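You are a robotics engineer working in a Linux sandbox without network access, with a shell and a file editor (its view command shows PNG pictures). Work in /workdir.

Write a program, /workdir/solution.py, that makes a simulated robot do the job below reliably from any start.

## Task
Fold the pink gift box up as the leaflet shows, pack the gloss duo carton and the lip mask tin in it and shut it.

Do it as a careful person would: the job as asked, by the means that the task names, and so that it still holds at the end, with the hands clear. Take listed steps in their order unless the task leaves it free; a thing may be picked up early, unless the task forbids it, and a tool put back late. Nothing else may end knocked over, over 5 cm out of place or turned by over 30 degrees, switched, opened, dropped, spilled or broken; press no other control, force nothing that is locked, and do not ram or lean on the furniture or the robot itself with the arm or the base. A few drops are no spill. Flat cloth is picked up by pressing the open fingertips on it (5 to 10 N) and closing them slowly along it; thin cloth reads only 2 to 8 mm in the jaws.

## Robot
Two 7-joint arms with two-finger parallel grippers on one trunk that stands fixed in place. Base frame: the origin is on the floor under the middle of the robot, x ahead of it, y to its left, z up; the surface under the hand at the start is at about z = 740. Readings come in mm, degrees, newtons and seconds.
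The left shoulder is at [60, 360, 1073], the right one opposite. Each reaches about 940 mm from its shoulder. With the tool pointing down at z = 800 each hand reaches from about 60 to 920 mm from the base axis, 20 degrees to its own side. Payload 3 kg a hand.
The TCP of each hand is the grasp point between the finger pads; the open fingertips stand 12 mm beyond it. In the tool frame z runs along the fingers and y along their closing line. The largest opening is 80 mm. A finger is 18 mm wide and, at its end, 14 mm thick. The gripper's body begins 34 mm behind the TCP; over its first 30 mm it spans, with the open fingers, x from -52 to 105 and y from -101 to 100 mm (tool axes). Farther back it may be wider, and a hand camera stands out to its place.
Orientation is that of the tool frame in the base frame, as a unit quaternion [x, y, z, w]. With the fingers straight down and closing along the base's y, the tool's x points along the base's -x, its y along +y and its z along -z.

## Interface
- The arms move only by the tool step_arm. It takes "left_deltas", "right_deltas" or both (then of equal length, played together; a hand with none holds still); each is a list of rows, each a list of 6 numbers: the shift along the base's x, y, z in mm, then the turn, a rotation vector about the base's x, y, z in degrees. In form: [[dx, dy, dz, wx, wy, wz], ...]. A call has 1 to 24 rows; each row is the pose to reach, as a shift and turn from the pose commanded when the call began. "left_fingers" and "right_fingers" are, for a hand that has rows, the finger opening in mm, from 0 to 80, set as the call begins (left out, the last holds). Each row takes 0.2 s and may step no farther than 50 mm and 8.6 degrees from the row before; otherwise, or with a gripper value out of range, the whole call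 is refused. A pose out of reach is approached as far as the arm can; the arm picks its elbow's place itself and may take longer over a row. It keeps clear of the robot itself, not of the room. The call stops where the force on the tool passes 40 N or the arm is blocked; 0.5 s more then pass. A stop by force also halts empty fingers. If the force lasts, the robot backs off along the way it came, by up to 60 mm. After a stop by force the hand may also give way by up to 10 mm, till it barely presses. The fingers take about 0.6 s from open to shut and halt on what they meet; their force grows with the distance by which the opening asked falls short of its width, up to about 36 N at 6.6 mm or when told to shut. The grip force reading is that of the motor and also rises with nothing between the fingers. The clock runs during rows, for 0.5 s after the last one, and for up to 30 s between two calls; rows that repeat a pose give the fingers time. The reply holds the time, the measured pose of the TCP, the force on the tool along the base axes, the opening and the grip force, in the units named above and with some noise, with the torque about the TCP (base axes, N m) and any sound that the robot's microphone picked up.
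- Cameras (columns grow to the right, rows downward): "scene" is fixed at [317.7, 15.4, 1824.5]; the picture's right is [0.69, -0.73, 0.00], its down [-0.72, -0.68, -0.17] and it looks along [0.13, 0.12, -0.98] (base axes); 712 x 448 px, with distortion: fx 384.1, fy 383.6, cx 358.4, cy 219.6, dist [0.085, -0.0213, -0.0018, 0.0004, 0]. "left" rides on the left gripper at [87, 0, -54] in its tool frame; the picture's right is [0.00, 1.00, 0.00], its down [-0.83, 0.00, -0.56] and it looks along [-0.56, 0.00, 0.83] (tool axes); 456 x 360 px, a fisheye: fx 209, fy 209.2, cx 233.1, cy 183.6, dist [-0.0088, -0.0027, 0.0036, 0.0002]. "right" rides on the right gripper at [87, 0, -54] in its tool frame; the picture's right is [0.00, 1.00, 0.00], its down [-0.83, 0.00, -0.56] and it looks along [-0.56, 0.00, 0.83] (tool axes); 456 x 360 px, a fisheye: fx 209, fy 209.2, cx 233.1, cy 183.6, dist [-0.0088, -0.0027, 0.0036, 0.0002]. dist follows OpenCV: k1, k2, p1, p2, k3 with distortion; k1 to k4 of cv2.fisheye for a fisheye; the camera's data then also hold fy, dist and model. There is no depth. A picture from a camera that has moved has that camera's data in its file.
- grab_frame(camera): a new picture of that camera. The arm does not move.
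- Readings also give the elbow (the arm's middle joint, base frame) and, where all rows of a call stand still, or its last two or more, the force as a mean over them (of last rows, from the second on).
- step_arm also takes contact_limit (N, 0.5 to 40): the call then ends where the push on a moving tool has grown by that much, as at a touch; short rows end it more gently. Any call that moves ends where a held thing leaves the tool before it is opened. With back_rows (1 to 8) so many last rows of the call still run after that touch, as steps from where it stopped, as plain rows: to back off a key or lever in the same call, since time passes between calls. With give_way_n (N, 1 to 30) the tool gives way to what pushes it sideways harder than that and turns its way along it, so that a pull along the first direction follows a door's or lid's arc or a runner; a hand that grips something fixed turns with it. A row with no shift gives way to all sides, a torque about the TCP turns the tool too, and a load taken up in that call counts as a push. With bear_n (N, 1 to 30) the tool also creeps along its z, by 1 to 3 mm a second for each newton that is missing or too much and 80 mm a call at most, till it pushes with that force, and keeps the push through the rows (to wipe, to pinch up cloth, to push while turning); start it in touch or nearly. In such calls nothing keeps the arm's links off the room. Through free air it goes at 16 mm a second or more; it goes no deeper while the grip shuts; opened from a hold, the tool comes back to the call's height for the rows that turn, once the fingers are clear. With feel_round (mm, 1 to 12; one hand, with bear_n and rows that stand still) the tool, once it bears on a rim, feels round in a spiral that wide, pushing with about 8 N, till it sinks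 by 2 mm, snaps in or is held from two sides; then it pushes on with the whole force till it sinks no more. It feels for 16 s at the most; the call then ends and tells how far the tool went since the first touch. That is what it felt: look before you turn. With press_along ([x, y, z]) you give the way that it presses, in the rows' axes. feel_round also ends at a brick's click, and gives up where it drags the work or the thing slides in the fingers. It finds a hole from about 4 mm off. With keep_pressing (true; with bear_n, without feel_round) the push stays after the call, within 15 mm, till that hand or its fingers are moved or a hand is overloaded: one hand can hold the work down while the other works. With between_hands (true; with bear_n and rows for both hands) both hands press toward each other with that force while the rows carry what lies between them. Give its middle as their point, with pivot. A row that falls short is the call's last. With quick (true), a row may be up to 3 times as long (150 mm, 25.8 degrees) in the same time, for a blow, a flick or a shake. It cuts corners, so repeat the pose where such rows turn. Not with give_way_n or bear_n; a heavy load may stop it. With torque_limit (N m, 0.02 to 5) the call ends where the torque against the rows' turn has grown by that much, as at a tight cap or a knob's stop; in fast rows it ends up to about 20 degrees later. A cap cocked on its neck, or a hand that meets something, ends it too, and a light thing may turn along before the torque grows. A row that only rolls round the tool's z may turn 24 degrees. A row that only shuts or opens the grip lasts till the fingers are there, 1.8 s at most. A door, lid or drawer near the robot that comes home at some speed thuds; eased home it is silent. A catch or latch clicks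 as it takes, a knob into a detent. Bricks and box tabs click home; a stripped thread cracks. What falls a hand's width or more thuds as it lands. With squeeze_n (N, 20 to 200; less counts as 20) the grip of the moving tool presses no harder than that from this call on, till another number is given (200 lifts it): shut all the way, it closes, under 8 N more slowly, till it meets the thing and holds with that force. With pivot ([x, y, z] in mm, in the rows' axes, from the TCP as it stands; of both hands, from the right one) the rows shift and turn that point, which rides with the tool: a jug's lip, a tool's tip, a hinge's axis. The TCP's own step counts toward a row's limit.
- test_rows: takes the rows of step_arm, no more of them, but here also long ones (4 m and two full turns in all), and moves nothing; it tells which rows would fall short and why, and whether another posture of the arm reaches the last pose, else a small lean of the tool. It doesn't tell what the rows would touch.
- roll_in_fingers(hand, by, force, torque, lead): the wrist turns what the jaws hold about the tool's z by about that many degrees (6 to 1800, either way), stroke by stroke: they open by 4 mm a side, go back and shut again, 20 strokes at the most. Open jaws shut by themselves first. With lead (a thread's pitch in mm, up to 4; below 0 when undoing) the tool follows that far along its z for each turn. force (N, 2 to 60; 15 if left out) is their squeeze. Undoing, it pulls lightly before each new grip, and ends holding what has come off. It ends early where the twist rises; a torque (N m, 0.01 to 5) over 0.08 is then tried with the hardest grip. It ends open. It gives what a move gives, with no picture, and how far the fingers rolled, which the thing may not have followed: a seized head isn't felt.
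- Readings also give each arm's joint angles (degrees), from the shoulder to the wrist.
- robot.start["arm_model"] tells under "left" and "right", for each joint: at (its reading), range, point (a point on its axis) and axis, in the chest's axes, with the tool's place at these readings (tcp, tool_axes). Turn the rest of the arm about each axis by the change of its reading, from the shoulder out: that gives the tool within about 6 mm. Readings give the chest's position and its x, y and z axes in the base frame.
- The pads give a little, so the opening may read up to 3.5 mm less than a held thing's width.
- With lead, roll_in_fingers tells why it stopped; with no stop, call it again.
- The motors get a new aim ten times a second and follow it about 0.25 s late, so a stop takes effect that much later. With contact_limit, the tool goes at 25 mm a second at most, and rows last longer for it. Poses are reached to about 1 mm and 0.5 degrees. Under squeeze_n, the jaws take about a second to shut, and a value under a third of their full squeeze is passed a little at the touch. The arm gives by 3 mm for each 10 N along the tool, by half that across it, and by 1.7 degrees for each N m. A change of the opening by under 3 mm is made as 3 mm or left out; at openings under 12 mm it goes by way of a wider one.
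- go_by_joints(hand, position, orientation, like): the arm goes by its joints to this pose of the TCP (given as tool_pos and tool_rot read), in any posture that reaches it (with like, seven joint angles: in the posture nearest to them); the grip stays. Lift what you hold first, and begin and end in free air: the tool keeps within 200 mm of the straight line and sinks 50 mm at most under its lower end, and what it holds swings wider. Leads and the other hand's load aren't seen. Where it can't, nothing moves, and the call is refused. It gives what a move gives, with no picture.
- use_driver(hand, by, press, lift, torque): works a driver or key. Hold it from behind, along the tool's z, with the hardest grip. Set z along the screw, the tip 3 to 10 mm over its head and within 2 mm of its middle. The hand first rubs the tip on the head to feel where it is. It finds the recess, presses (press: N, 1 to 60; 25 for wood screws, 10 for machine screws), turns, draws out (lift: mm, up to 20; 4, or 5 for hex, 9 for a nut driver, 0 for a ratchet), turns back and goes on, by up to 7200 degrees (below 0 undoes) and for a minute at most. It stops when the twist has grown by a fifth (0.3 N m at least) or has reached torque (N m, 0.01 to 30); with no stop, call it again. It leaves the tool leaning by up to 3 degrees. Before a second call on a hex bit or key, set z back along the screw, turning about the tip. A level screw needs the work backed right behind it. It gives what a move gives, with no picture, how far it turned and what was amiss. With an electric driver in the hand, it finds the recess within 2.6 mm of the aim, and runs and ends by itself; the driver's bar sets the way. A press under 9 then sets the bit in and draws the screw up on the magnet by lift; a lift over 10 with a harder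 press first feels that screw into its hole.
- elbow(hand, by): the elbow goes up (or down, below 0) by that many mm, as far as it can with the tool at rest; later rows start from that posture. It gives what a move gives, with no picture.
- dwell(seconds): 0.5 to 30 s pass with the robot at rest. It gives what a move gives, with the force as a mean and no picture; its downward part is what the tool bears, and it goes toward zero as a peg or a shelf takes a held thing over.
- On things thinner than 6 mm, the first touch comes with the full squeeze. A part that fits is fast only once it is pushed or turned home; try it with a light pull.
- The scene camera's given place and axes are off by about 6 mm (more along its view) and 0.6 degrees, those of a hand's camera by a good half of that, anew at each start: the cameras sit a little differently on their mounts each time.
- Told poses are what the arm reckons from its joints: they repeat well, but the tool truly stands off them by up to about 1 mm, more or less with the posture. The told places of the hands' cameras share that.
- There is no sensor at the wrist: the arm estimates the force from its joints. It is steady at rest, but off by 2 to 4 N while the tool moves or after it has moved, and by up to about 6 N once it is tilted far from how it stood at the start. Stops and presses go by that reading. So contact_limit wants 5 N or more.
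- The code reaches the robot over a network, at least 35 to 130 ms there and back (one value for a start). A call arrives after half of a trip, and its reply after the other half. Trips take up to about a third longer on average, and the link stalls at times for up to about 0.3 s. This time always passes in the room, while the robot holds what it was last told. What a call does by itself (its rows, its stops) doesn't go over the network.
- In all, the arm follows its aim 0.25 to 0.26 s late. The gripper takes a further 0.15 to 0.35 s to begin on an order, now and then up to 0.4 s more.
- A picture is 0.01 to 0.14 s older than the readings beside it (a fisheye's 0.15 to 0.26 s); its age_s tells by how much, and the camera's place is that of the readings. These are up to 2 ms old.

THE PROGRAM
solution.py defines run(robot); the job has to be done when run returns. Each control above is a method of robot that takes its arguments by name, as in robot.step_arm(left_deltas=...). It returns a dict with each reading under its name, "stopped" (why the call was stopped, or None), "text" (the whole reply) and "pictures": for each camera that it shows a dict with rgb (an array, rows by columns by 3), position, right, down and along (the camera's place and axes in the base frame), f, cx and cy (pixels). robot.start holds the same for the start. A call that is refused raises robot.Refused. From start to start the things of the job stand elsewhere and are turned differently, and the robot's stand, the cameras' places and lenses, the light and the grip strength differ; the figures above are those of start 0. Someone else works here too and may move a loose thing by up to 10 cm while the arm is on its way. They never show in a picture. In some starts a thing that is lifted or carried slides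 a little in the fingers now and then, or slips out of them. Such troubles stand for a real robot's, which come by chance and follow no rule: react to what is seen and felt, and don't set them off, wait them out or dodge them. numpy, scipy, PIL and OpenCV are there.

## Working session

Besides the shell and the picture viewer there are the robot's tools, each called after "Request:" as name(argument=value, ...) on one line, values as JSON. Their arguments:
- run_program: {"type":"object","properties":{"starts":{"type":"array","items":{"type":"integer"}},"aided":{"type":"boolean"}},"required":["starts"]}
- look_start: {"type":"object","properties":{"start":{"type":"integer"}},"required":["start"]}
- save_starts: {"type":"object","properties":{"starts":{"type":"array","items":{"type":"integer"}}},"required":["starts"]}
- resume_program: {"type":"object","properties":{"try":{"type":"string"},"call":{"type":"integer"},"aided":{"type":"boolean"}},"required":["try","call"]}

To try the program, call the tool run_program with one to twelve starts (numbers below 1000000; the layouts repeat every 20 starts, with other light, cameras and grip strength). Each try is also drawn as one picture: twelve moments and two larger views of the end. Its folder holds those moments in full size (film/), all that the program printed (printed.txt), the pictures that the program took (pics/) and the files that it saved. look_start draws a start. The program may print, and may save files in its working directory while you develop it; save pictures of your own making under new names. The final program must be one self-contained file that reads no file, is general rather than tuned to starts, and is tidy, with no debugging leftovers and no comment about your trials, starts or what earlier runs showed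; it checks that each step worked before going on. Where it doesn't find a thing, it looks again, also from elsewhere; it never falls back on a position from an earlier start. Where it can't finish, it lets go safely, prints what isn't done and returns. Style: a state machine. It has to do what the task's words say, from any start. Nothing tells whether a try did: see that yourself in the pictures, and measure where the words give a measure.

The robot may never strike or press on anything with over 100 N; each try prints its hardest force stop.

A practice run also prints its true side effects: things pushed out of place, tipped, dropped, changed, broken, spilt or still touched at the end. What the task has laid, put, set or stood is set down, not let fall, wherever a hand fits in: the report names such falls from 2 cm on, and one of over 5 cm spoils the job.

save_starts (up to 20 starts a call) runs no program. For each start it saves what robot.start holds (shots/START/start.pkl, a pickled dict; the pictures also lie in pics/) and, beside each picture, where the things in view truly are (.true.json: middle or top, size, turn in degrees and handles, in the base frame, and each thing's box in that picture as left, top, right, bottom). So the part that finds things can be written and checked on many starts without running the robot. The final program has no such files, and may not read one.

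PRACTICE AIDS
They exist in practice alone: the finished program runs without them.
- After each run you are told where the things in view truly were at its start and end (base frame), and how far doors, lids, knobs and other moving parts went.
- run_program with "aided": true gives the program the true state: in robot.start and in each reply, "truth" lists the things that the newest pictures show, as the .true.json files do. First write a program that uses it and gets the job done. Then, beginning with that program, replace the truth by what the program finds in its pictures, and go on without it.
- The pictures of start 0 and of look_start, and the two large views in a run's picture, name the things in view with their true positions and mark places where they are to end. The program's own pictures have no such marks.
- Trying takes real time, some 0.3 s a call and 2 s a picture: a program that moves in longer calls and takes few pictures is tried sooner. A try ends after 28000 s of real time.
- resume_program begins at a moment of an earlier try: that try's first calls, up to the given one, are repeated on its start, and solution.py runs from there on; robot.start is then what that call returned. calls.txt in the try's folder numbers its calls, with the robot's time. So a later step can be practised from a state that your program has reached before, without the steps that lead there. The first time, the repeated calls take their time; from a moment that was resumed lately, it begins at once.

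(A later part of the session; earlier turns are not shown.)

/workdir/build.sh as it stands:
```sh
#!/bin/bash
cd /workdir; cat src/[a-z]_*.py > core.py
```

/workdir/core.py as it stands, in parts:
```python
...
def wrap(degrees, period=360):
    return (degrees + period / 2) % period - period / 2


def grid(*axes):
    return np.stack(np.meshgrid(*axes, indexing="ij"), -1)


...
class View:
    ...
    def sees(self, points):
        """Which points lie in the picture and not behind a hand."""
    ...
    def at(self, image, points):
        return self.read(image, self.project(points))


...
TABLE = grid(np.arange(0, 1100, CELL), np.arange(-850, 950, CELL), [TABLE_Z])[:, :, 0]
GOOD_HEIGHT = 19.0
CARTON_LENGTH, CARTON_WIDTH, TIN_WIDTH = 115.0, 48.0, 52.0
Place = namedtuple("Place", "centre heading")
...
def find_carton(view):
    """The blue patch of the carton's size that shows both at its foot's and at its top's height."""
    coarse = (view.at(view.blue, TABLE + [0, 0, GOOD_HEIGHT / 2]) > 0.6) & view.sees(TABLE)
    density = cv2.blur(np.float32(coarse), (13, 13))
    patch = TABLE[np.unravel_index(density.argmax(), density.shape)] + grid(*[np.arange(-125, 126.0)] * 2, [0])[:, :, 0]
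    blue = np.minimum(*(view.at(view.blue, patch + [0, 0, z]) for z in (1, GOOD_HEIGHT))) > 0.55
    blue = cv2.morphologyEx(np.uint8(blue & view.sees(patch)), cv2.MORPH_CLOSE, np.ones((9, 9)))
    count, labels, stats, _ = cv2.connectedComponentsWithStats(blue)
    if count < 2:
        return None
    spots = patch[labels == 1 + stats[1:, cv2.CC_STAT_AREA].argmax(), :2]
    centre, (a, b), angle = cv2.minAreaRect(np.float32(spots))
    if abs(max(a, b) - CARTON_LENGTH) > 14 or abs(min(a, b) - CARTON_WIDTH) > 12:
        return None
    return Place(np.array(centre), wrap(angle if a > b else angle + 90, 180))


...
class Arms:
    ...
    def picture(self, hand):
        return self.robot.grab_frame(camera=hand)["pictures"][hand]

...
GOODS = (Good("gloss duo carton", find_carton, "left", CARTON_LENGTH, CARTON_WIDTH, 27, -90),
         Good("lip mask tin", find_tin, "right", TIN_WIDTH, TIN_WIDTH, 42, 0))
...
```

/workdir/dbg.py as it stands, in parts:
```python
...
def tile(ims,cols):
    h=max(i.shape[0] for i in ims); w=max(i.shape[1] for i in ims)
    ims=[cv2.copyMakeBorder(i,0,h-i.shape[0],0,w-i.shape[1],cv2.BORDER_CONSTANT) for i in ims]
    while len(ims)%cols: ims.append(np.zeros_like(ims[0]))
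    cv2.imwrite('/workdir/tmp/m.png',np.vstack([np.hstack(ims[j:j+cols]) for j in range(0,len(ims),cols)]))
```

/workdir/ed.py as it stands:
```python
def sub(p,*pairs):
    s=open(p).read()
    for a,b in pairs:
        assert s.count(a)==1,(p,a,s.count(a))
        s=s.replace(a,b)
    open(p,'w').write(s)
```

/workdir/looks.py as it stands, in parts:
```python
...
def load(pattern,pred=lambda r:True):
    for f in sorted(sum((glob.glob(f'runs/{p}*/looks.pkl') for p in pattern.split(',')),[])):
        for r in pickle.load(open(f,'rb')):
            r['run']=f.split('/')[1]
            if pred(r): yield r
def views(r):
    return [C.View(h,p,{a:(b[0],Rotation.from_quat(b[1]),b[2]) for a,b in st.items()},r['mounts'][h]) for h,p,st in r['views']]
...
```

```bash
cd /workdir && cat src/g_job.py
```

```text
# ---------------------------------------------------------------- the job

EDGE_MARGIN = 158.0
LEAFLET_MARGIN = 212.0
WORKROOM = 335.0
SURVEYS = ((370, 290, -250), (300, 150, -380), (440, 420, -120), (330, 330, -200))
MOST_TRIES = 4


class Job(Bench):
    """The state machine. Each state sees whether its step is done; if so it names the next state,
    if not it does the step, looks at the result and names itself."""

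    def __init__(self, robot):
        super().__init__(robot)
        self.step = self.survey
        self.tries = Counter()
        self.locked = False
        self.packed = []

    def begin(self, step, expected=(), most=MOST_TRIES):
        """Count a try at a step, and note which folds it should change. Returns the number of earlier tries."""
        self.step, self.expected = step, dict(expected)
        self.tries[step.__name__] += 1
        if self.tries[step.__name__] > most:
            raise GiveUp(f"it did not come about in {most} tries")
        return self.tries[step.__name__] - 1

    def survey(self):
        """Find the blank, the goods and the free part of the table, and set the cameras right on the blank."""
        x, *ys = SURVEYS[self.begin(self.survey)]
        self.arms.move({hand: [camera_at((x, y, TABLE_Z + 440), (1, 0, 0), 15)] for hand, y in zip(HANDS, ys)},
                       dict.fromkeys(HANDS, 0), settle=2, leeway=150)
        views = self.look()
        edge, self.box = find_table_edge(views), Box(500, 0, 90)
        if edge is None or find_box(self.box, views) < 0.35:
            raise Trouble("the table's edge or the blank is not to be seen")
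        for good in GOODS:
            place = good.find(views[HANDS.index(good.hand)])
            if place:
                self.places[good.name] = place.centre
        x, y, _ = self.box.world((0, (INNER_EDGE + FLAP_EDGE) / 2, 0))
        for dx, dy, z, sideways, tilt in (-150, 180, 265, 0, 25), (-70, 200, 150, 0, 20), (30, 230, 165, 1, 0), (30, 250, 265, 1, -11):
            ways = {hand: [camera_at((max(x + dx, 360), y + e * dy, TABLE_Z + z), (1 - sideways, e * sideways, 0), tilt)]
                    for hand, e in zip(HANDS, (1, -1))}
            self.arms.move(ways, dict.fromkeys(HANDS, 80), settle=2, leeway=150)
            views += self.look()
        if refine(self.box, views, reaches=(10, 6, 3, 2.5, 2.5), mounts=self.mounts) < 0.85:
            raise Trouble("the pictures of the blank do not agree")
        self.arms.errors = {hand: np.r_[mount[6:], 0] for hand, mount in self.mounts.items()}
        self.arms.take_bearings(HANDS)
        self.choose_station(edge, find_leaflet_foot(views, edge[:, 0].mean() + 290))
        return self.clear_goods

    def choose_station(self, edge, foot):
        """Where the blank is best folded: square to the table, clear of the robot and of the leaflet."""
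        facing = 1 if self.box.axes[1, 1] > 0 else -1
        self.front, self.rear = HANDS[::facing]
        nearest = edge[abs(edge[:, 1]) < 300, 0].max() + EDGE_MARGIN
        farthest = nearest if foot is None else foot[abs(foot[:, 1]) < 200, 0].min(initial=np.inf) - LEAFLET_MARGIN
        self.station = Box(max(nearest, min(farthest, 520)), 30 * facing, 90 * facing)

    def clear_goods(self):
        """Set the goods out of the room that the hands need."""
        self.begin(self.clear_goods, most=8)
        for good in GOODS:
            place = self.find_good(good)
            end, v = self.end_of(good.hand), self.station.local(np.r_[place.centre, TABLE_Z])[1]
            if end * v < WORKROOM + good.width / 2 + (good.length - good.width) / 2 * abs(sin(place.heading or 0)):
                spot = self.station.world((15, end * (WORKROOM + good.width / 2 + 15), 0))
                self.pick(good, place)
                self.carry(good, [(Place(spot[:2], 0), 14)])
                self.set_down(good)
                return self.clear_goods
        self.inspect()
        return self.at_station(self.start_sides)

    def at_station(self, step, shift=(0, 0)):
        """Go on with a step once the box is at its station, which moves by the shift."""
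        self.station.pose[:2] = self.station.world((*shift, 0))[:2]
        self.step = step
        return self.move_box

    def move_box(self):
        if (self.box.offset_from(self.station) < np.add((6, 13), 1.5 * self.tries["move_box"])).all():
            self.tries["move_box"] = 0
            return self.step
        self.tries["move_box"] += 1
        if self.tries["move_box"] > 2 * MOST_TRIES:
            raise GiveUp("the box does not follow the fingers")
        if self.locked:
            self.draw_tray()
        else:
            self.drag()
        self.inspect()
        return self.move_box

    def start_sides(self):
        flat = self.box.short_of(10, SIDES)
        if not flat:
            return self.fold_sides
        self.begin(self.start_sides, dict.fromkeys(flat, 20))
        self.break_flanks(flat, 0, 91, 46)
        self.inspect()
        return self.start_sides

    def fold_sides(self):
        low = self.box.short_of(76, SIDES)
        if not low:
            return self.fold_back_ears
        again = self.begin(self.fold_sides, dict.fromkeys(low, 83))
        self.hold(self.front, 0, 114, 18)
        for _, e in low[::-1]:
            self.fold_flank(e, 10, 91, 46, 157 + 5 * again)
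        self.inspect()
        return self.fold_sides

    def fold_ears(self, step, ears, hand, holder):
        again = self.begin(step, dict.fromkeys(ears + SIDES, 85))
        self.hold(holder, 0, 114 if holder == self.front else -122)
        for kind, e in ears:
            self.fold_ear(hand, e, max(0, self.box.folds[kind, e] - 5), 155 + 5 * again)
            self.straighten_side(hand, e)
        self.inspect()
        return step

    def fold_back_ears(self):
        ears = self.box.short_of(70, BACK_EARS)
        return self.fold_ears(self.fold_back_ears, ears, self.rear, self.front) if ears else self.fold_front_ears

    def fold_front_ears(self):
        ears = self.box.short_of(70, FRONT_EARS)
        return self.fold_ears(self.fold_front_ears, ears, self.front, self.rear) if ears else self.start_roll

    def start_roll(self):
        """Break the crease at the front wall's top by pushing in on the blank's end and lifting it."""
        def pad(v, z, lean):
            return self.in_line((0, v, z), lean, ahead=20)

        if self.box.folds["top"] > 9:
            return self.crease_roll
        again = self.begin(self.start_roll, {"front": 0, "top": 17, "inner": 3})
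        arms, front, edge = self.arms, self.front, 178
        self.hold(self.rear, 0, -122)
        arms.move({front: [pad(edge + 10, 80, 5), pad(edge + 8, 8, 5)]}, {front: 40})
        arms.move({front: [pad(edge + 5, -1, 5)]}, step=2, settle=1)
        arms.move({front: [pad(edge - 5 - again, -1, 5)]}, step=1.5, settle=1)
        arms.move({front: [pad(edge - 6.3 - again, 3, 1)]}, step=1.5, settle=1)
        arms.move({front: [pad(123 - again + 48 * cos(a), 48 * sin(a), a / 3) for a in range(10, 56, 5)]}, step=5, settle=5)
        arms.move({front: [pad(edge + 4, 34, 18), pad(edge + 15, 80, 10)]}, step=10)
        self.inspect()
        return self.start_roll

    def crease_roll(self):
        """Fold the inner wall back over the front wall, so that it stays standing."""
        if self.box.folds["top"] > 62:
            return self.raise_front
        again = self.begin(self.crease_roll, {"front": 0, "top": 77, "inner": 4})
        self.hold(self.rear, 0, -122)
        self.fold_over(self.front, lambda v, z: self.in_line((0, v, z), 15, ahead=30), 129, 50, 15, 150 + 5 * again)
        self.inspect()
        return self.crease_roll

    def raise_front(self):
        """Take the standing inner wall between the fingers and carry the front wall up by it."""
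        def grip(front, inner, push=0, beyond=13):
            reach = 45 - push
            point = 0, END_HINGE + reach * cos(front) + beyond * cos(inner - 3), 1.5 + reach * sin(front) + beyond * sin(inner - 3)
            return self.in_line(point, 90 - inner)

        if self.box.folds["front"] > 30:
            return self.lock_front
        self.begin(self.raise_front, {"front": 44, "top": 65})
        arms, front = self.arms, self.front
        self.hold(self.rear, 0, -122)
        arms.move({front: [grip(0, 83, beyond=65)]}, {front: 50})
        arms.move({front: [grip(0, 83)]}, step=10)
        if arms.set_fingers(front, 0) > 8:
            raise Trouble("the fingers do not close on the inner wall")
        arms.move({front: [grip(0, 83, 7)]}, step=2, settle=1)
        arms.move({front: [grip(a, min(83 + a, 118), 7 - a / 15) for a in range(10, 100, 10)]}, step=4, twist=4)
        arms.wait(2)
        arms.set_fingers(front, 80)
        arms.move({front: [self.in_line((0, 90, 75), -15), self.in_line((0, 110, 110))]}, step=15)
        self.inspect()
        return self.raise_front

    def lock_front(self):
        """Push the front wall upright, roll the inner wall over the ears and pinch its tabs home."""
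        def pad(v, z, lean, opening):
            return self.in_line((0, v, z), lean, ahead=opening / 2)

        if self.locked:
            self.box.folds.update({"front": 89, "top": 83, "inner": 96, **dict.fromkeys(FRONT_EARS, 90)})
            return self.at_station(self.start_wings, (0, 140))
        self.begin(self.lock_front, {"front": 89, "top": 82, "inner": 97, **dict.fromkeys(SIDES, 89)})
        arms, front = self.arms, self.front
        self.hold(self.rear, 0, -122)
        arms.move({front: [pad(175, 90, 35, 50), pad(170, 32, 35, 50)]}, {front: 50}, step=20)
        arms.move({front: [pad(84, 32, 35, 50), pad(82, 33, 35, 50)]}, step=5, settle=1)
        arms.move({front: [pad(83, 34, 35, 42)]}, {front: 42}, settle=3)
        arms.move({front: [pad(83, 34, 3, 42), pad(83, 30, 0, 42), pad(83, 20, 0, 42)]}, step=3, twist=3, settle=1)
        arms.move({front: [self.in_line((0, 72, 20))]}, step=3)
        arms.set_fingers(front, 26)
        arms.move({front: [self.in_line((0, 71, 15)), self.in_line((0, 71, 7)), self.in_line((0, 73, 7))]}, step=2, settle=1)
        pinched = arms.set_fingers(front, 0, settle=8)
        for lean in [8, 10] + [12] * 14:
            if pinched > 10.5:
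                arms.move({front: [self.in_line((0, 73, 7), lean)]}, {front: 0}, twist=2, settle=2)
                arms.move({front: [self.in_line((0, 77, 7))]}, {front: 0}, twist=2, settle=2)
                pinched = arms.opening(front)
        if pinched > 16:
            self.expected.update(front=52, top=72, inner=40)
        arms.set_fingers(front, 40)
        self.inspect()
        self.locked = arms.clicks >= 2 and self.box.folds["front"] > 82
        return self.lock_front

    def start_wings(self):
        flat = self.box.short_of(10, WINGS)
        if not flat:
            return self.fold_wings
        self.begin(self.start_wings, dict.fromkeys(flat, 20))
        self.break_flanks(flat, -216, 87, 35)
        self.inspect()
        return self.start_wings

    def fold_wings(self):
        low = self.box.short_of(88, WINGS)
        if not low:
            return self.fold_flap
        again = self.begin(self.fold_wings, dict.fromkeys(low, 94))
        self.hold(self.front, 0, -150, 18, 33)
        for _, e in low[::-1]:
            self.fold_flank(e, -240, 87, 35, 172 + 3 * again)
        self.inspect()
        return self.fold_wings

    def fold_flap(self):
        """Crease the flap no farther than upright: its spring is what will hold the lid shut."""
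        def nose(v, z):
            return self.abreast(rear, (-30, v, z), 42, top=9)

        def on_lid(height):
            return self.abreast(front, (45, -195, 2 * HALF_CARD + height), 30)

        if self.box.folds["flap"] > 35:
            return self.at_station(self.start_back, (55, 0))
        again = self.begin(self.fold_flap, {"flap": 52})
        arms, front, rear = self.arms, self.front, self.rear
        self.slip_under_lid(-30, -298 + 2 * again, 0)
        arms.move({front: [arms.aims[front]] * 5 + [shifted(arms.aims[front], 80 * UP)]}, {front: 40})
        arms.move({front: [self.abreast(front, (45, -100, 110), 30), on_lid(70)]}, {front: 0})
        self.press(front, on_lid, 18)
        self.confirm([front])
        arms.move({rear: [nose(FLAP_HINGE - 1 - 26 * cos(a) - 2.5 * sin(a), 26 * sin(a)) for a in np.linspace(55, 105, 5)]}, step=5)
        arms.wait(4)
        arms.move({rear: [nose(-305, 26), nose(-320, 80)]}, step=8)
        self.inspect()
        return self.fold_flap

    def start_back(self):
        """Raise the lid part way, short of the arm that holds the tray, so that it stays off the table."""
        if self.box.folds["back"] > 12:
            return self.raise_back
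        self.begin(self.start_back, {"back": 22, "flap": 52})
        self.slip_under_lid(0, -268, 40)
        self.swing_lid(10, 72, 22)
        self.arms.set_fingers(self.front, 40)
        self.inspect()
        return self.start_back

    def raise_back(self):
        start = self.box.folds["back"]
        if start > 33:
            return self.pack
        self.begin(self.raise_back, {"back": 42, "flap": 52})
        self.steady_front()
        self.arms.move({self.rear: [self.abreast(self.rear, (0, -345, z), 42, top=9) for z in (100, 20)]}, {self.rear: 40})
        self.swing_lid(10, 100, 42)
        self.inspect()
        return self.raise_back

    def pack(self):
        """Carry each good low over the table to the tray, lift it over the wall and set it down inside."""
        def stops(*points):
            across = wrap(self.box.pose[2] - 90, 180)
            return [(Place(self.box.world((u, v, 0))[:2], across + heading), height) for u, v, heading, height in points]

        waiting = [good for good in GOODS if good.name not in self.packed]
        if not waiting:
            return self.bend_lid
        self.begin(self.pack, most=10)
        good = waiting[0]
        place = self.find_good(good)
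        if (abs(self.box.local(np.r_[place.centre, TABLE_Z])[:2]) < (SIDE_HINGE - 22, END_HINGE - 22)).all():
            self.packed.append(good.name)
            self.inspect()
            return self.pack
        self.pick(good, place)
        spot = self.end_of(good.hand) * good.offset, -3, good.heading
        beside, watcher = ((spot[0], 162, good.heading), self.rear) if good.hand == self.front else ((-162, -3, 0), self.front)
        if good.hand == self.rear and self.box.local(np.r_[place.centre, TABLE_Z])[0] > -140:
            self.carry(good, stops((-162, -370, 0, 14)))
        self.carry(good, stops((*beside, 14)))
        self.confirm([watcher])
        self.carry(good, stops((*beside, WALL + 16), (*spot, WALL + 16), (*spot, 22)))
        self.set_down(good, 2 * HALF_CARD)
        return self.pack

    def steady_front(self):
        """Keep the tray down by the top of its front wall."""
        def pose_at(height):
            return self.abreast(self.front, (0, 80, WALL + 0.5 + height), 65)

        self.arms.move({self.front: [self.abreast(self.front, (0, 110, 130), 30)]}, {self.front: 60})
        self.hover({self.front: pose_at(40)}, {self.front: 60})
        self.press(self.front, pose_at, 14)

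    def bend_lid(self):
        """Swing the back wall up against the ears and crease the lid over it."""
        def pushing(b):
            lean = 62 - b / 3
            off = HALF_CARD + 9 * abs(sin(lean - 90 + b))
            return self.abreast(rear, (0, -END_HINGE + 130 * sin(b) - off * cos(b), WALL + 130 * cos(b) + off * sin(b)), lean, top=0)

        if self.box.folds["lid"] > 22:
            return self.shut_lid
        self.begin(self.bend_lid, {"back": 50, "lid": 36})
        arms, rear = self.arms, self.rear
        self.steady_front()
        arms.move({rear: [self.abreast(rear, (0, -340, 100), 50, top=9)]}, {rear: 40})
        arms.move({rear: [self.under_lid(a) for a in range(22, 96, 8)] + [pushing(b) for b in range(12, 67, 6)]}, step=15)
        arms.wait(3)
        arms.move({rear: [pushing(b) for b in (50, 35, 20, 5, -10)] + [self.abreast(rear, (0, -170, 200), 30)]}, step=20)
        self.inspect()
        return self.bend_lid

    def shut_lid(self):
        """Bring the lid down with one finger behind the back wall, while the other hand tucks the flap in."""
        def straddle(b):
            if b < 57:
                lean, reach = np.interp(b, [10, 45, 57], [55, 38, 41]), np.interp(b, [0, 20, 45, 57], [125, 115, 76, 71])
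                off = HALF_CARD + 14 * max(0, sin(90 - b - lean))
                return self.in_line((0, -END_HINGE + reach * sin(b) - off * cos(b), WALL + reach * cos(b) + off * sin(b)), -lean, ahead=40)
            gap = HALF_CARD - 3 * cos(b) + 12.5 * sin(b)
            return self.in_line((0, -84.5, 33), b - 90 - math.degrees(math.asin(gap / 80)), ahead=-40)

        def nose(v, z, lean=45):
            return self.abreast(front, (0, v, z), lean, top=9)

        if self.box.folds["back"] > 80 and self.box.folds["back"] + self.box.folds["lid"] > 172:
            return None
        self.begin(self.shut_lid, {"back": 88, "lid": 94, "flap": 85})
        arms, front, rear = self.arms, self.front, self.rear
        self.steady_front()
        arms.move({rear: [self.in_line((0, -260, 230), -30, ahead=40), self.in_line((0, -170, 210), -40, ahead=40),
                          self.in_line((0, -160, 165), -55, ahead=40)]}, {rear: 80})
        arms.move({rear: [straddle(b) for b in range(0, 46, 5)]}, step=12, settle=1)
        arms.move({rear: [straddle(b) for b in (50, 57, 62, 66)]}, step=8, settle=1)
        arms.move({front: [nose(76, 70, 65), nose(112, 74, 58), nose(112, 112), nose(92, 108)]}, step=12)
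        arms.move({rear: [straddle(70)]}, step=5)
        arms.move({front: [nose(91, 93), nose(86, 82), nose(72, 77), nose(59, 74)]}, step=5, settle=1)
        arms.move({rear: [straddle(b) for b in (72, 75, 77, 79, 80)],
                   front: [nose(60, 71), nose(61, 67), nose(62, 64), nose(63, 63), nose(63, 63)]}, step=15, settle=1)
        arms.move({front: [nose(80, 66), nose(110, 72), nose(130, 100)]}, step=10)
        arms.move({rear: [straddle(b) for b in (85, 90, 92)]}, step=3, settle=1)
        arms.wait(5)
        away = self.box.axes @ [0, -1, 0]
        arms.move({rear: [shifted(arms.aims[rear], 6 * away + 5 * UP), shifted(arms.aims[rear], 30 * away + 80 * UP)]}, step=15)
        self.inspect()
        return self.shut_lid

    def recover(self):
        """Let go, look at the box afresh, and take up the step that was cut short."""
        self.let_go()
        if not self.station:
            return self.survey
        self.inspect()
        if self.step == self.clear_goods or (self.box.offset_from(self.station) < (25, 45)).all():
            return self.step
        return self.move_box

    def enter(self, state):
        return state()

    def run(self, state=None):
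        state, troubles = state or self.survey, 0
        while state:
            try:
                state = self.enter(state)
            except Trouble as trouble:
                print(f"Trouble at '{self.step.__name__}': {trouble}")
                troubles += 1
                if troubles > 25:
                    raise GiveUp(str(trouble)) from trouble
                state = self.recover


def run(robot):
    job = Job(robot)
    try:
        job.run()
    except GiveUp as reason:
        print(f"Not done: '{job.step.__name__}' and the steps after it; {reason}")
        with suppress(Trouble):
            job.let_go()
```

```bash
cd /workdir && cat dev.py exp.py looks.py dbg.py ed.py
```

```text
"""development wrapper: logs truth beside the estimates, stores views and states"""
import pickle, numpy as np, time, traceback
import core as C
np.set_printoptions(precision=1, suppress=True, linewidth=200)
SHORT={'front':'F','top':'T','inner':'I','back':'B','lid':'L','flap':'P','side':'s','front ear':'fe','back ear':'be','wing':'w'}
def I(v): return '('+','.join(str(int(round(x))) for x in v)+')'
def short(c): return SHORT[c] if isinstance(c,str) else SHORT[c[0]]+('n' if c[1]<0 else 'f')
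RANGE=np.array([[-164.0, 164.0], [-99.0, 99.0], [-164.0, 164.0], [6.0, 174.0], [-164.0, 164.0], [-33.0, 179.0], [-209.0, 119.0]])
OUT=[]
def say(*a):
    OUT.append(' '.join(map(str,a)))
    if ECHO: print(*a)
ECHO=True
class Proxy:
    def __init__(s,robot,n0=0):
        s.r=robot; s.n=n0; s.start=robot.start; s.Refused=robot.Refused; s.truth={}; s.note(robot.start); s.loud=False; s.last=robot.start; s.joints=[]; s.job=None
    def note(s,r):
        for t in r.get('truth') or []: s.truth[t['name']]=t
    def __getattr__(s,name):
        f=getattr(s.r,name)
        def g(**k):
            r=f(**k); s.n+=1; s.note(r)
            if name!='grab_frame':
                for h in C.HANDS:
                    q=np.array(r[h+'_joint angles']); rg=RANGE; m=np.minimum(q-rg[:,0],rg[:,1]-q)
                    d=np.linalg.norm(np.subtract(r[h+'_tool_pos'],s.last[h+'_tool_pos'])); de=np.linalg.norm(np.subtract(r[h+'_elbow'],s.last[h+'_elbow']))
                    if (m.min()<3 and d>20) or de>d+150: say(f'   j{s.n} {h[0]}',I(q),f'm{m.min():.0f} elbow {de:.0f} tool {d:.0f}')
                    s.joints.append((s.n,h,q,r[h+'_tool_pos'],r[h+'_elbow'],r[h+'_force']))
                s.last=r
            ex=[l for l in r['text'].split('\n') if not l.startswith(('clock','left_','right_','chest','left joints allow','right joints allow','stops so far')) and 'as much as was asked' not in l]
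            if name=='grab_frame': ex=[l for l in ex if 'heard' in l]
            if ex: say('   #',s.n,[l[:100].replace('; the commanded pose is now the me','') for l in ex])
            if s.loud and name!='grab_frame': s.job.status()
            return r
        return g
def true_box(T):
    b=T['pink gift box']; box=C.Box(*b['centre'][:2],C.wrap(b['yaw']+270))
    far='left' if box.axes[1,1]>0 else 'right'; near='right' if far=='left' else 'left'
    for c in C.CREASES:
        if isinstance(c,str): n={'front':'front wall','top':'wall top','inner':'inner wall','back':'back wall','lid':'lid','flap':'lid flap'}[c]
        else: n=(far if c[1]>0 else near)+' '+{'wing':'lid wing'}.get(c[0],c[0])
        box.folds[c]=T.get('pink gift box '+n,{}).get('now',0.0)
    return box
class Dev(C.Job):
    watch=(); stop=None; log=None; loud=(); now=None
    def status(s):
        o=f'     {s.arms.robot.n}'
        r=s.arms.robot.last
        for h,t in ((s.front,'F'),(s.rear,'L')):
            if np.abs(np.subtract(r[h+'_tool_pos'],getattr(s,'_p'+h,0))).max()<0.7 and np.abs(np.subtract(r[h+'_force'],getattr(s,'_f'+h,0))).max()<3 and abs(r[h+'_gripper_width']-getattr(s,'_w'+h,0))<1: continue
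            setattr(s,'_p'+h,r[h+'_tool_pos']); setattr(s,'_f'+h,r[h+'_force']); setattr(s,'_w'+h,r[h+'_gripper_width'])
            p=np.array(r[h+'_tool_pos'])+C.Rotation.from_quat(r[h+'_tool_rot']).apply([0,0,12])
            o+=f" {t} {I(s.box.local(p))} {I(np.array(r[h+'_force'])@s.box.axes)} w{r[h+'_gripper_width']:.0f} g{r[h+'_grasp_force']:.0f}"
        if s.watch and (not isinstance(s.watch,dict) or s.now in s.watch):
            P=s.arms.robot; W=s.watch[s.now] if isinstance(s.watch,dict) else s.watch
            for cam in ('scene',s.rear if any(k in str(W) for k in ('back','flap','lid','wing')) else s.front): P.grab_frame(camera=cam)
            tb=true_box(P.truth); o+=' '+' '.join(f'{short(c)}={tb.folds[c]:.0f}' for c in W)+f" {I(s.box.local(tb.origin)[:2])} t{P.truth['pink gift box']['tilt']}"
        say(o)
    def look(s,hands=C.HANDS):
        views=super().look(hands); P=s.arms.robot
        st={h:(s.arms.pose(h)[0],s.arms.pose(h)[1].as_quat(),s.arms.opening(h)) for h in C.HANDS}
        s.log.append(dict(n=P.n,state=s.now,before=(s.box.pose.copy(),dict(s.box.folds)),expected=None,creases=[],mounts=dict(s.mounts),views=[(v.hand,v.picture,st) for v in views],
            goods={g.name:P.truth.get(g.name) for g in C.GOODS}))
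        return views
    def track(s,views,expected=None):
        P=s.arms.robot; aided='truth' in P.start; creases=list(expected or ()); rec=s.log[-1]; rec.update(expected=dict(expected or {}),creases=creases)
        if aided: tb=true_box(P.truth); rec['truth']=(tb.pose,tb.folds)
        t=time.process_time(); moved=super().track(views,expected); t=time.process_time()-t; rec['after']=(s.box.pose.copy(),dict(s.box.folds))
        slow=f' {t:.0f}s' if t>2.5 or (t>1 and not creases) else ''
        if aided:
            e=s.box.pose-tb.pose; e[2]=C.wrap(e[2])
            if creases or abs(e).max()>2.5 or slow or moved>5: say(f'  {P.n} err{e} moved {moved:.0f}',' '.join(f'{short(c)}={s.box.folds[c]:.0f}/{tb.folds[c]:.0f}' for c in C.CREASES if c in creases or abs(tb.folds[c]-s.box.folds[c])>9)+slow)
        elif creases or moved>5 or slow: say(f'  {P.n} moved {moved:.0f}',' '.join(f'{short(c)}={s.box.folds[c]:.0f}' for c in creases)+slow)
        return moved
    def enter(s,state):
        P=s.arms.robot; new=s.now!=state.__name__; s.now=state.__name__; P.loud=s.now in s.loud
        if new: say(f"[{P.n}] t={s.arms.reply['clock']:.0f} {s.now}",I(s.box.pose))
        d={k:v for k,v in s.__dict__.items() if k not in('arms','log','stop','loud','saved','watch','step')}
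        s.saved[P.n]=pickle.dumps((d,{h:(a[0],a[1].as_quat()) for h,a in s.arms.aims.items()},P.truth,s.arms.clicks,s.step.__name__,s.arms.errors))
        if s.stop and s.now in s.stop.split(): raise SystemExit
        try: return super().enter(state)
        except C.Trouble as e: say(f'!! {P.n} {s.now}: {str(e)[:110]}',[f.lineno for f in traceback.extract_tb(e.__traceback__)][2:]); s.status(); raise
def restore(job,P,src,n):
    d,aims,P.truth,job.arms.clicks,step,job.arms.errors=pickle.loads(pickle.load(open(f'/workdir/runs/{src}/states.pkl','rb'))[n])
    job.__dict__.update(d); job.step=getattr(job,step); job.arms.aims={h:C.Pose(p,C.Rotation.from_quat(q)) for h,(p,q) in aims.items()}
def run(robot,stop=None,resume=None,loud=(),cls=Dev,state=None,watch=(),echo=True):
    global ECHO; ECHO=echo; OUT.clear()
    P=Proxy(robot,resume[1] if resume else 0); job=cls(P); P.job=job
    job.stop,job.loud,job.log,job.saved=stop,loud,[],{}
    first=None; job.watch=watch
    if resume:
        restore(job,P,*resume); first=getattr(job,state or job.now); job.now=None
    try: job.run(first); print('DONE',P.n)
    except SystemExit: pass
    except Exception as e: print(P.n,repr(e)[:200],[(f.name,f.lineno) for f in traceback.extract_tb(e.__traceback__)][-4:]); job.status()
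    finally:
        pickle.dump(job.saved,open('states.pkl','wb')); pickle.dump(job.log,open('looks.pkl','wb')); pickle.dump(P.joints,open('joints.pkl','wb')); open('log.txt','w').write('\n'.join(OUT)+'\n')
import dev, numpy as np
from core import *
class X(dev.Dev):
    def clear_goods(self):
        b=self.box
        def pair(f,w=80):
            self.arms.move({h:[f(h,self.end_of(h))] for h in HANDS},dict.fromkeys(HANDS,w),settle=2,leeway=150); self.look()
        x,y,_=b.world((0,(INNER_EDGE+FLAP_EDGE)/2,0)); s=lambda h:1 if h=='left' else -1
        pair(lambda h,e: camera_at((x+30,y+s(h)*230,TABLE_Z+165),(0,s(h),0),0))
        pair(lambda h,e: camera_at((x-70,y+s(h)*200,TABLE_Z+150),(1,0,0),20))
        pair(lambda h,e: self.in_line((0,100 if e>0 else -250,100)),40)
        pair(lambda h,e: self.abreast(h,(0,114 if e>0 else -122,78),42),60)
        pair(lambda h,e: self.abreast(h,(0,114 if e>0 else -122,10),42),60)
        pair(lambda h,e: camera_at(b.world((30,170 if e>0 else -240,260)),e*b.axes[:,1],-11))
        self.log[-1]['truth']=(dev.true_box(self.arms.robot.truth).pose,None)
        raise SystemExit
import pickle,glob,numpy as np,cv2,sys
import core as C, dev
from dbg import overlay,tile
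from scipy.spatial.transform import Rotation
def load(pattern,pred=lambda r:True):
    for f in sorted(sum((glob.glob(f'runs/{p}*/looks.pkl') for p in pattern.split(',')),[])):
        for r in pickle.load(open(f,'rb')):
            r['run']=f.split('/')[1]
            if pred(r): yield r
def views(r):
    return [C.View(h,p,{a:(b[0],Rotation.from_quat(b[1]),b[2]) for a,b in st.items()},r['mounts'][h]) for h,p,st in r['views']]
def truth(r): return C.Box(*r['truth'][0],r['truth'][1])
def before(r): return C.Box(*r['before'][0],r['before'][1])
import pickle,numpy as np,cv2,math
import core as C
np.set_printoptions(precision=2,suppress=True,linewidth=200)
def mkview(d,hand,mount=None):
    o='left' if hand=='right' else 'right'
    return C.View(hand,d,{hand:(*d['tool'],d['w']),o:(*d['other'],d['wo'])},np.zeros(6) if mount is None else mount)
def overlay(box,view,s=2):
    im=cv2.resize(view.picture['rgb'][:,:,::-1],None,fx=s,fy=s,interpolation=cv2.INTER_CUBIC)
    for e in C.visible_edges(box.frames(),view,C.PANELS):
        for p,o in zip(e.pixels,e.open_behind):
            cv2.circle(im,tuple(int(round(x*16)) for x in (p+0.5)*s-0.5),16,(0,255,0) if o else (0,255,255),-1,cv2.LINE_AA,4)
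    return im[::-1,::-1].copy()
def tile(ims,cols):
    h=max(i.shape[0] for i in ims); w=max(i.shape[1] for i in ims)
    ims=[cv2.copyMakeBorder(i,0,h-i.shape[0],0,w-i.shape[1],cv2.BORDER_CONSTANT) for i in ims]
    while len(ims)%cols: ims.append(np.zeros_like(ims[0]))
    cv2.imwrite('/workdir/tmp/m.png',np.vstack([np.hstack(ims[j:j+cols]) for j in range(0,len(ims),cols)]))
def sub(p,*pairs):
    s=open(p).read()
    for a,b in pairs:
        assert s.count(a)==1,(p,a,s.count(a))
        s=s.replace(a,b)
    open(p,'w').write(s)
```

```bash
cd /workdir && grep -v '^     ' runs/070_start14/log.txt | tail -50; cat > tmp/t1.py <<'E'
import sys; sys.path.insert(0,'/workdir')
from looks import *
rs=list(load('070',lambda r:r['state']=='pack'))
ims=[]
for r in rs[:2]:
    v=views(r)[0]
    print(r['n'],C.find_carton(v),r['goods']['gloss duo carton'])
    ims.append(cv2.resize(v.picture['rgb'][::-1,::-1,::-1],None,fx=2,fy=2))
tile(ims,2)
E
python3 tmp/t1.py
```

```text
  179 err[-0.2 -0.7  0.3] moved 2 F=44/44 T=62/64
[179] t=324 lock_front (578,25,91)
   # 193 ['stopped in row 2 (left hand): the held thing left the toolasured o']
   # 199 ['heard: click, click']
  202 err[-0.1 -1.1  0.2] moved 1 F=88/89 T=75/81 I=97/98 sn=89/89 sf=90/89
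[202] t=370 move_box (579,25,91)
[212] t=390 start_wings (556,169,90)
  223 err[-0.2 -0.1  0.2] moved 3 wn=4/3 wf=30/31
  241 err[-0.  -1.  -0.3] moved 4 wn=15/14
[241] t=436 fold_wings (560,170,91)
  265 err[ 0.2 -1.3 -0.3] moved 6 wn=90/89 wf=97/97
[265] t=481 fold_flap (556,172,93)
  282 err[-1.3 -8.6  0.2] moved 3 P=0/31
  288 err[-0.3 -0.8 -0.4] moved 8 P=41/40
[288] t=525 move_box (558,179,93)
[298] t=543 start_back (611,169,90)
  337 err[ 0.4 -0.6 -0.3] moved 1 B=26/26 P=45/40
[337] t=583 raise_back (611,168,90)
  351 err[ 0.4 -0.6 -0.1] moved 1 B=42/42 P=38/40
[351] t=613 pack (611,168,90)
!! 355 pack: the gloss duo carton is no longer under the hand [1234, 891]
[355] t=621 recover (611,168,90)
[359] t=628 pack (611,169,90)
!! 363 pack: the gloss duo carton is no longer under the hand [1234, 891]
[363] t=635 recover (611,169,90)
[367] t=642 pack (612,169,90)
!! 371 pack: the gloss duo carton is no longer under the hand [1234, 891]
[371] t=649 recover (612,169,90)
[375] t=657 pack (611,169,90)
!! 379 pack: the gloss duo carton is no longer under the hand [1234, 891]
[379] t=663 recover (611,169,90)
[383] t=671 pack (611,168,90)
!! 387 pack: the gloss duo carton is no longer under the hand [1234, 891]
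[387] t=678 recover (611,168,90)
[391] t=685 pack (611,168,90)
!! 395 pack: the gloss duo carton is no longer under the hand [1234, 891]
[395] t=692 recover (611,168,90)
[399] t=700 pack (611,169,90)
!! 403 pack: the gloss duo carton is no longer under the hand [1234, 891]
[403] t=706 recover (611,169,90)
[407] t=714 pack (611,168,90)
!! 411 pack: the gloss duo carton is no longer under the hand [1234, 891]
[411] t=721 recover (611,168,90)
[415] t=728 pack (611,169,90)
!! 419 pack: the gloss duo carton is no longer under the hand [1234, 891]
[419] t=735 recover (611,169,90)
[423] t=743 pack (611,168,90)
!! 427 pack: the gloss duo carton is no longer under the hand [1234, 891]
[427] t=749 recover (611,168,90)
[431] t=757 pack (611,169,90)
353 Place(centre=array([648.33, 458.76]), heading=-35.53767776489258) {'name': 'gloss duo carton', 'centre': [650.0, 458.0, 749.0], 'size': [115.0, 48.0, 19.0], 'yaw': -35.0, 'tilt': 0, 'foot_top_z': [740.0, 759.0]}
355 None {'name': 'gloss duo carton', 'centre': [650.0, 458.0, 749.0], 'size': [115.0, 48.0, 19.0], 'yaw': -35.0, 'tilt': 0, 'foot_top_z': [740.0, 759.0]}
```

View /workdir/tmp/m.png

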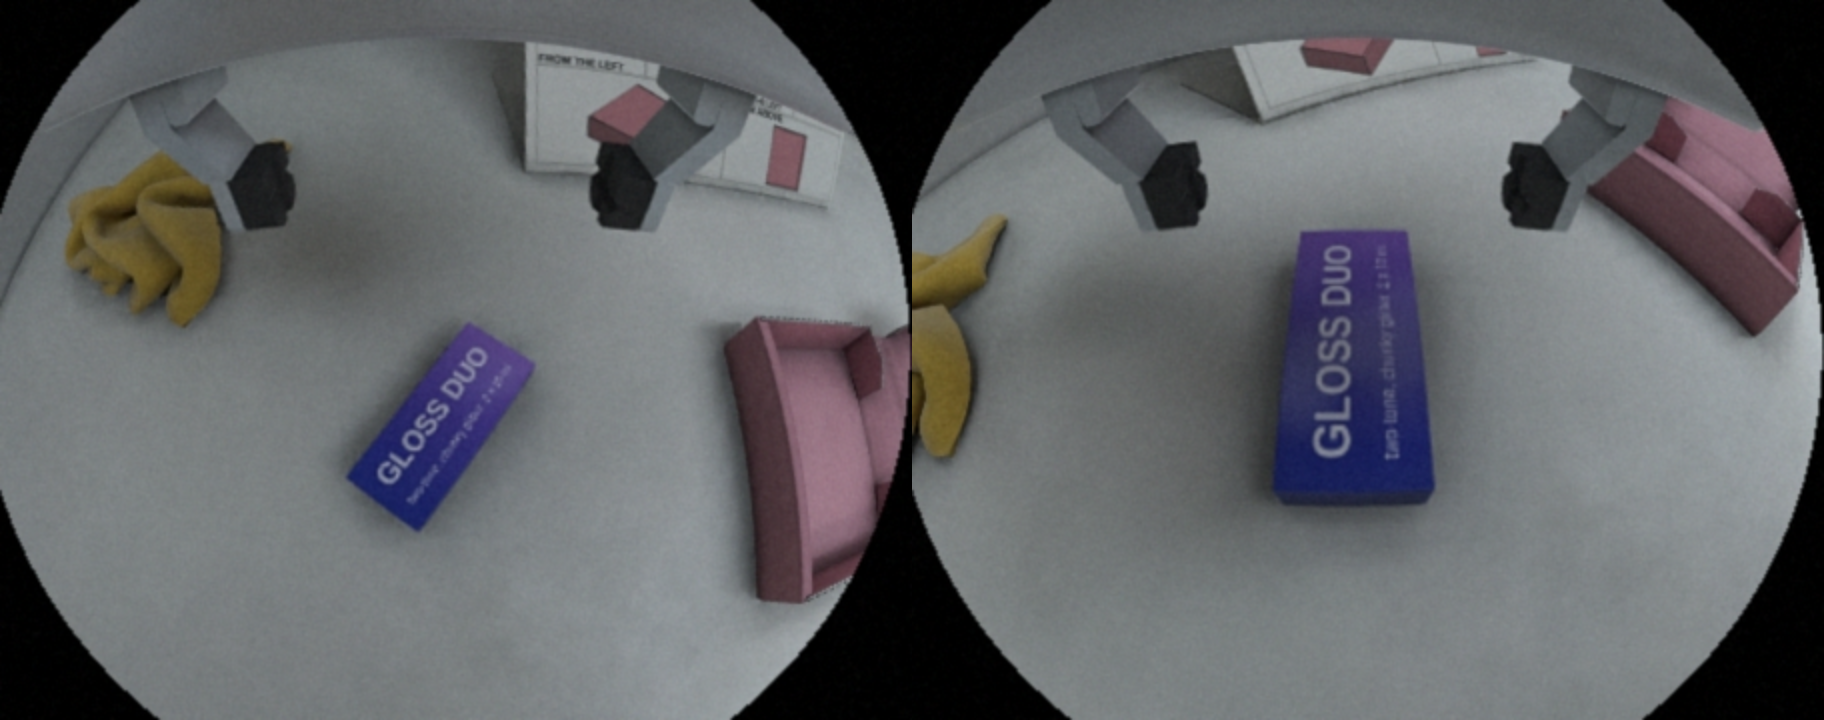

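```bash
cd /workdir && cat > tmp/t1.py <<'E'
import sys; sys.path.insert(0,'/workdir')
from looks import *
from core import *
rs=list(load('070',lambda r:r['state']=='pack'))
ims=[]
for r in rs[:2]:
    view=views(r)[0]
    coarse = (view.at(view.blue, TABLE + [0, 0, GOOD_HEIGHT / 2]) > 0.6) & view.sees(TABLE)
    density = cv2.blur(np.float32(coarse), (13, 13))
    patch = TABLE[np.unravel_index(density.argmax(), density.shape)] + grid(*[np.arange(-125, 126.0)] * 2, [0])[:, :, 0]
    b=np.minimum(*(view.at(view.blue, patch + [0, 0, z]) for z in (1, GOOD_HEIGHT)))
    blue = b > 0.55
    ims.append(cv2.resize(cv2.merge([np.uint8(np.clip(b,0,1)*255),np.uint8(blue*255),np.uint8(view.sees(patch)*100)]),None,fx=2,fy=2))
    ims.append(cv2.cvtColor(np.uint8(np.clip(view.blue,0,1)*255),cv2.COLOR_GRAY2BGR))
    print(view.blue[90:250:10,233].round(2))
tile(ims,4)
E
python3 tmp/t1.py
```

```text
[ 0.01  0.03  0.24  0.96  0.61  0.91  0.66  0.79  0.71  0.71  0.    0.02  0.01  0.   -0.01 -0.  ]
[-0.    0.02  0.43  0.94  1.01  0.99  0.89  0.86  0.68  0.51  0.51  0.54  0.69  0.74  0.71  0.69]
```

View /workdir/tmp/m.png

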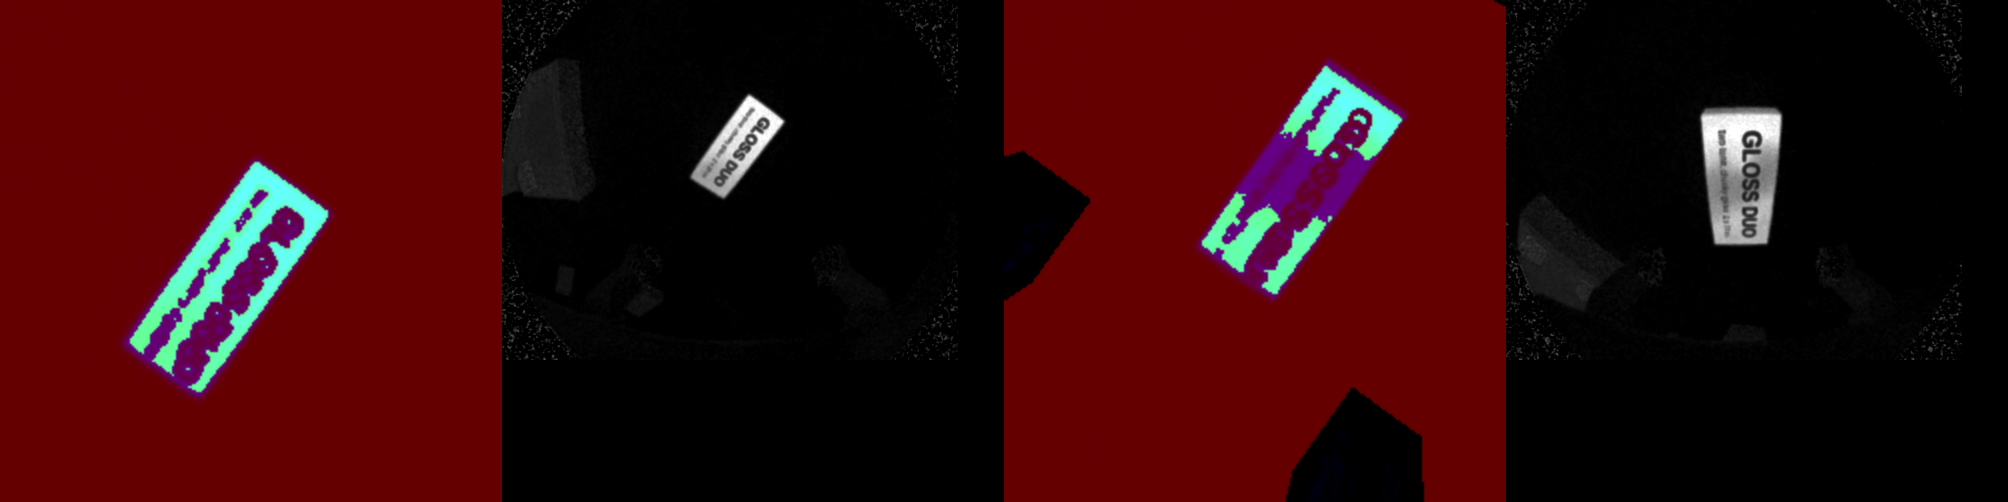

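```bash
cd /workdir && python3 - <<'E'
from ed import sub
sub('src/d_find.py',('''    blue = np.minimum(*(view.at(view.blue, patch + [0, 0, z]) for z in (1, GOOD_HEIGHT))) > 0.55
    blue = cv2.morphologyEx(np.uint8(blue & view.sees(patch)), cv2.MORPH_CLOSE, np.ones((9, 9)))
    count, labels, stats, _ = cv2.connectedComponentsWithStats(blue)
    if count < 2:
        return None
    spots = patch[labels == 1 + stats[1:, cv2.CC_STAT_AREA].argmax(), :2]
    centre, (a, b), angle = cv2.minAreaRect(np.float32(spots))
    if abs(max(a, b) - CARTON_LENGTH) > 14 or abs(min(a, b) - CARTON_WIDTH) > 12:
        return None
    return Place(np.array(centre), wrap(angle if a > b else angle + 90, 180))
''','''    blue = np.minimum(*(view.at(view.blue, patch + [0, 0, z]) for z in (1, GOOD_HEIGHT))) * view.sees(patch)
    for least in (0.42, 0.3, 0.2, 0.55):
        mask = cv2.morphologyEx(np.uint8(blue > least), cv2.MORPH_CLOSE, np.ones((9, 9)))
        count, labels, stats, _ = cv2.connectedComponentsWithStats(mask)
        if count > 1:
            spots = patch[labels == 1 + stats[1:, cv2.CC_STAT_AREA].argmax(), :2]
            centre, (a, b), angle = cv2.minAreaRect(np.float32(spots))
            if abs(max(a, b) - CARTON_LENGTH) < 12 and abs(min(a, b) - CARTON_WIDTH) < 10:
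                return Place(np.array(centre), wrap(angle if a > b else angle + 90, 180))
    return None
'''),('> 0.6) & view.sees(TABLE)','> 0.45) & view.sees(TABLE)'))
E
./build.sh; cat > tmp/t2.py <<'E'
import sys; sys.path.insert(0,'/workdir')
from looks import *
from core import *
import collections
for r in load('05,06,07',lambda r:r['state'] in('pack','clear_goods','survey') and 'goods' in r):
    if len(list(r['mounts'].values())[0])!=8: r['mounts']={h:np.r_[m,0,0] for h,m in r['mounts'].items()}
    for v in views(r):
        g=GOODS[0 if v.hand=='left' else 1]
        t=r['goods'][g.name]
        if not t: continue
        if r['state']=='survey' and r['n']>4: continue
        if r['state']!='survey' and len(r['views'])>1: continue
        p=g.find(v)
        vis=v.sees(np.array([t['centre']],float))[0]
        print(r['run'][:3],r['n'],r['state'][:4],g.name[:3],vis,None if not p else ((p.centre-t['centre'][:2]).round(0).tolist(), None if p.heading is None else round(wrap(p.heading-t['yaw'],180))),end=' | ')
E
python3 tmp/t2.py | tail -c 7000
```

```text
064 3 surv glo True ([-2.0, 1.0], 0) | 064 3 surv lip True ([-1.0, -1.0], None) | 064 11 clea glo True ([-1.0, 1.0], 0) | 064 13 clea lip True ([0.0, 0.0], None) | 064 15 clea lip True ([-0.0, -0.0], None) | 064 25 clea glo True ([-0.0, 1.0], 0) | 064 27 clea lip True ([0.0, 1.0], None) | 064 414 pack glo True ([-1.0, 1.0], 0) | 064 416 pack glo True ([-0.0, 1.0], 0) | 064 422 pack lip False None | 064 430 pack glo True ([2.0, 0.0], 0) | 064 435 pack lip True ([0.0, 1.0], None) | 064 437 pack lip True ([1.0, 1.0], None) | 064 444 pack glo True ([1.0, -4.0], 0) | 064 452 pack lip True ([1.0, 1.0], None) | 067 3 surv glo True None | 067 3 surv lip True ([-3.0, 2.0], None) | 067 11 clea glo True ([-0.0, 1.0], 0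) | 067 13 clea glo True ([-0.0, 1.0], 1) | 067 15 clea glo True ([-1.0, 1.0], 0) | 067 17 clea glo True ([0.0, 1.0], 0) | 067 27 clea glo True ([-1.0, 1.0], 1) | 067 29 clea lip True ([1.0, 3.0], None) | 067 31 clea lip True ([1.0, 4.0], None) | 067 44 clea glo True ([-0.0, 0.0], 0) | 067 46 clea lip True ([1.0, 3.0], None) | 067 396 pack glo True ([-2.0, 0.0], 0) | 067 398 pack glo True ([-0.0, 1.0], 1) | 067 405 pack lip True ([3.0, 0.0], None) | 067 413 pack glo True ([-1.0, 1.0], 1) | 067 418 pack lip True ([1.0, 3.0], None) | 067 420 pack lip True ([0.0, 4.0], None) | 067 426 pack glo True None | 067 434 pack lip True ([2.0, 2.0], None) | 068 3 surv glo True ([2.0, -6.0], -1) | 068 3 surv lip True ([-7.0, 1.0], None) | 068 3 surv glo True ([2.0, 2.0], 0) | 068 3 surv lip True ([-0.0, -3.0], None) | 068 3 surv glo True ([-2.0, 1.0], 0) | 068 3 surv lip True ([-1.0, -1.0], None) | 068 3 surv glo True None | 068 3 surv lip True ([-3.0, 2.0], None) | 068 3 surv glo False None | 068 3 surv lip True ([-5.0, -3.0], None) | 068 3 surv glo True ([-1.0, -0.0], 0) | 068 3 surv lip True ([-4.0, 4.0], None) | 069 3 surv glo True ([2.0, 2.0], 0) | 069 3 surv lip True ([0.0, -2.0], None) | 069 17 clea glo True ([-0.0, 0.0], 0) | 069 19 clea lip True ([1.0, -0.0], None) | 069 21 clea lip True ([1.0, -0.0], None) | 069 31 clea glo True ([-0.0, 0.0], 0) | 069 33 clea lip True ([-0.0, -0.0], None) | 069 3 surv glo True None | 069 3 surv lip True ([-3.0, 2.0], None) | 069 17 clea glo True ([-1.0, 2.0], -1) | 069 19 clea glo True ([-0.0, 2.0], 1) | 069 21 clea glo True ([-2.0, 1.0], 0) | 069 23 clea glo True ([-0.0, 1.0], 0) | 069 33 clea glo True ([-2.0, 0.0], 0) | 069 35 clea lip True ([0.0, 1.0], None) | 070 3 surv glo True ([2.0, 2.0], -1) | 070 3 surv lip True ([-0.0, -2.0], None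) | 070 17 clea glo True ([-1.0, 0.0], 0) | 070 19 clea lip True ([1.0, -0.0], None) | 070 21 clea lip True ([0.0, -0.0], None) | 070 31 clea glo True ([-0.0, 0.0], 0) | 070 33 clea lip True ([-0.0, -0.0], None) | 070 353 pack glo True ([-1.0, 1.0], 0) | 070 355 pack glo True ([-0.0, 0.0], 0) | 070 361 pack glo True ([-1.0, 0.0], 0) | 070 363 pack glo True ([0.0, 0.0], -1) | 070 369 pack glo True ([-1.0, 1.0], 0) | 070 371 pack glo True ([0.0, 0.0], 0) | 070 377 pack glo True ([-0.0, 1.0], 0) | 070 379 pack glo True ([0.0, 0.0], 0) | 070 385 pack glo True ([-1.0, 0.0], 0) | 070 387 pack glo True ([-1.0, 2.0], -1) | 070 393 pack glo True ([-1.0, 1.0], 0) | 070 395 pack glo True ([-0.0, 0.0], -1) | 070 401 pack glo True ([-1.0, 0.0], 0) | 070 403 pack glo True ([-0.0, 0.0], 0) | 070 409 pack glo True ([-1.0, 0.0], 0) | 070 411 pack glo True ([0.0, 0.0], 0) | 070 417 pack glo True ([-1.0, 1.0], 0) | 070 419 pack glo True ([0.0, 1.0], 0) | 070 425 pack glo True ([-1.0, 1.0], 0) | 070 427 pack glo True ([0.0, 0.0], 0) | 
```

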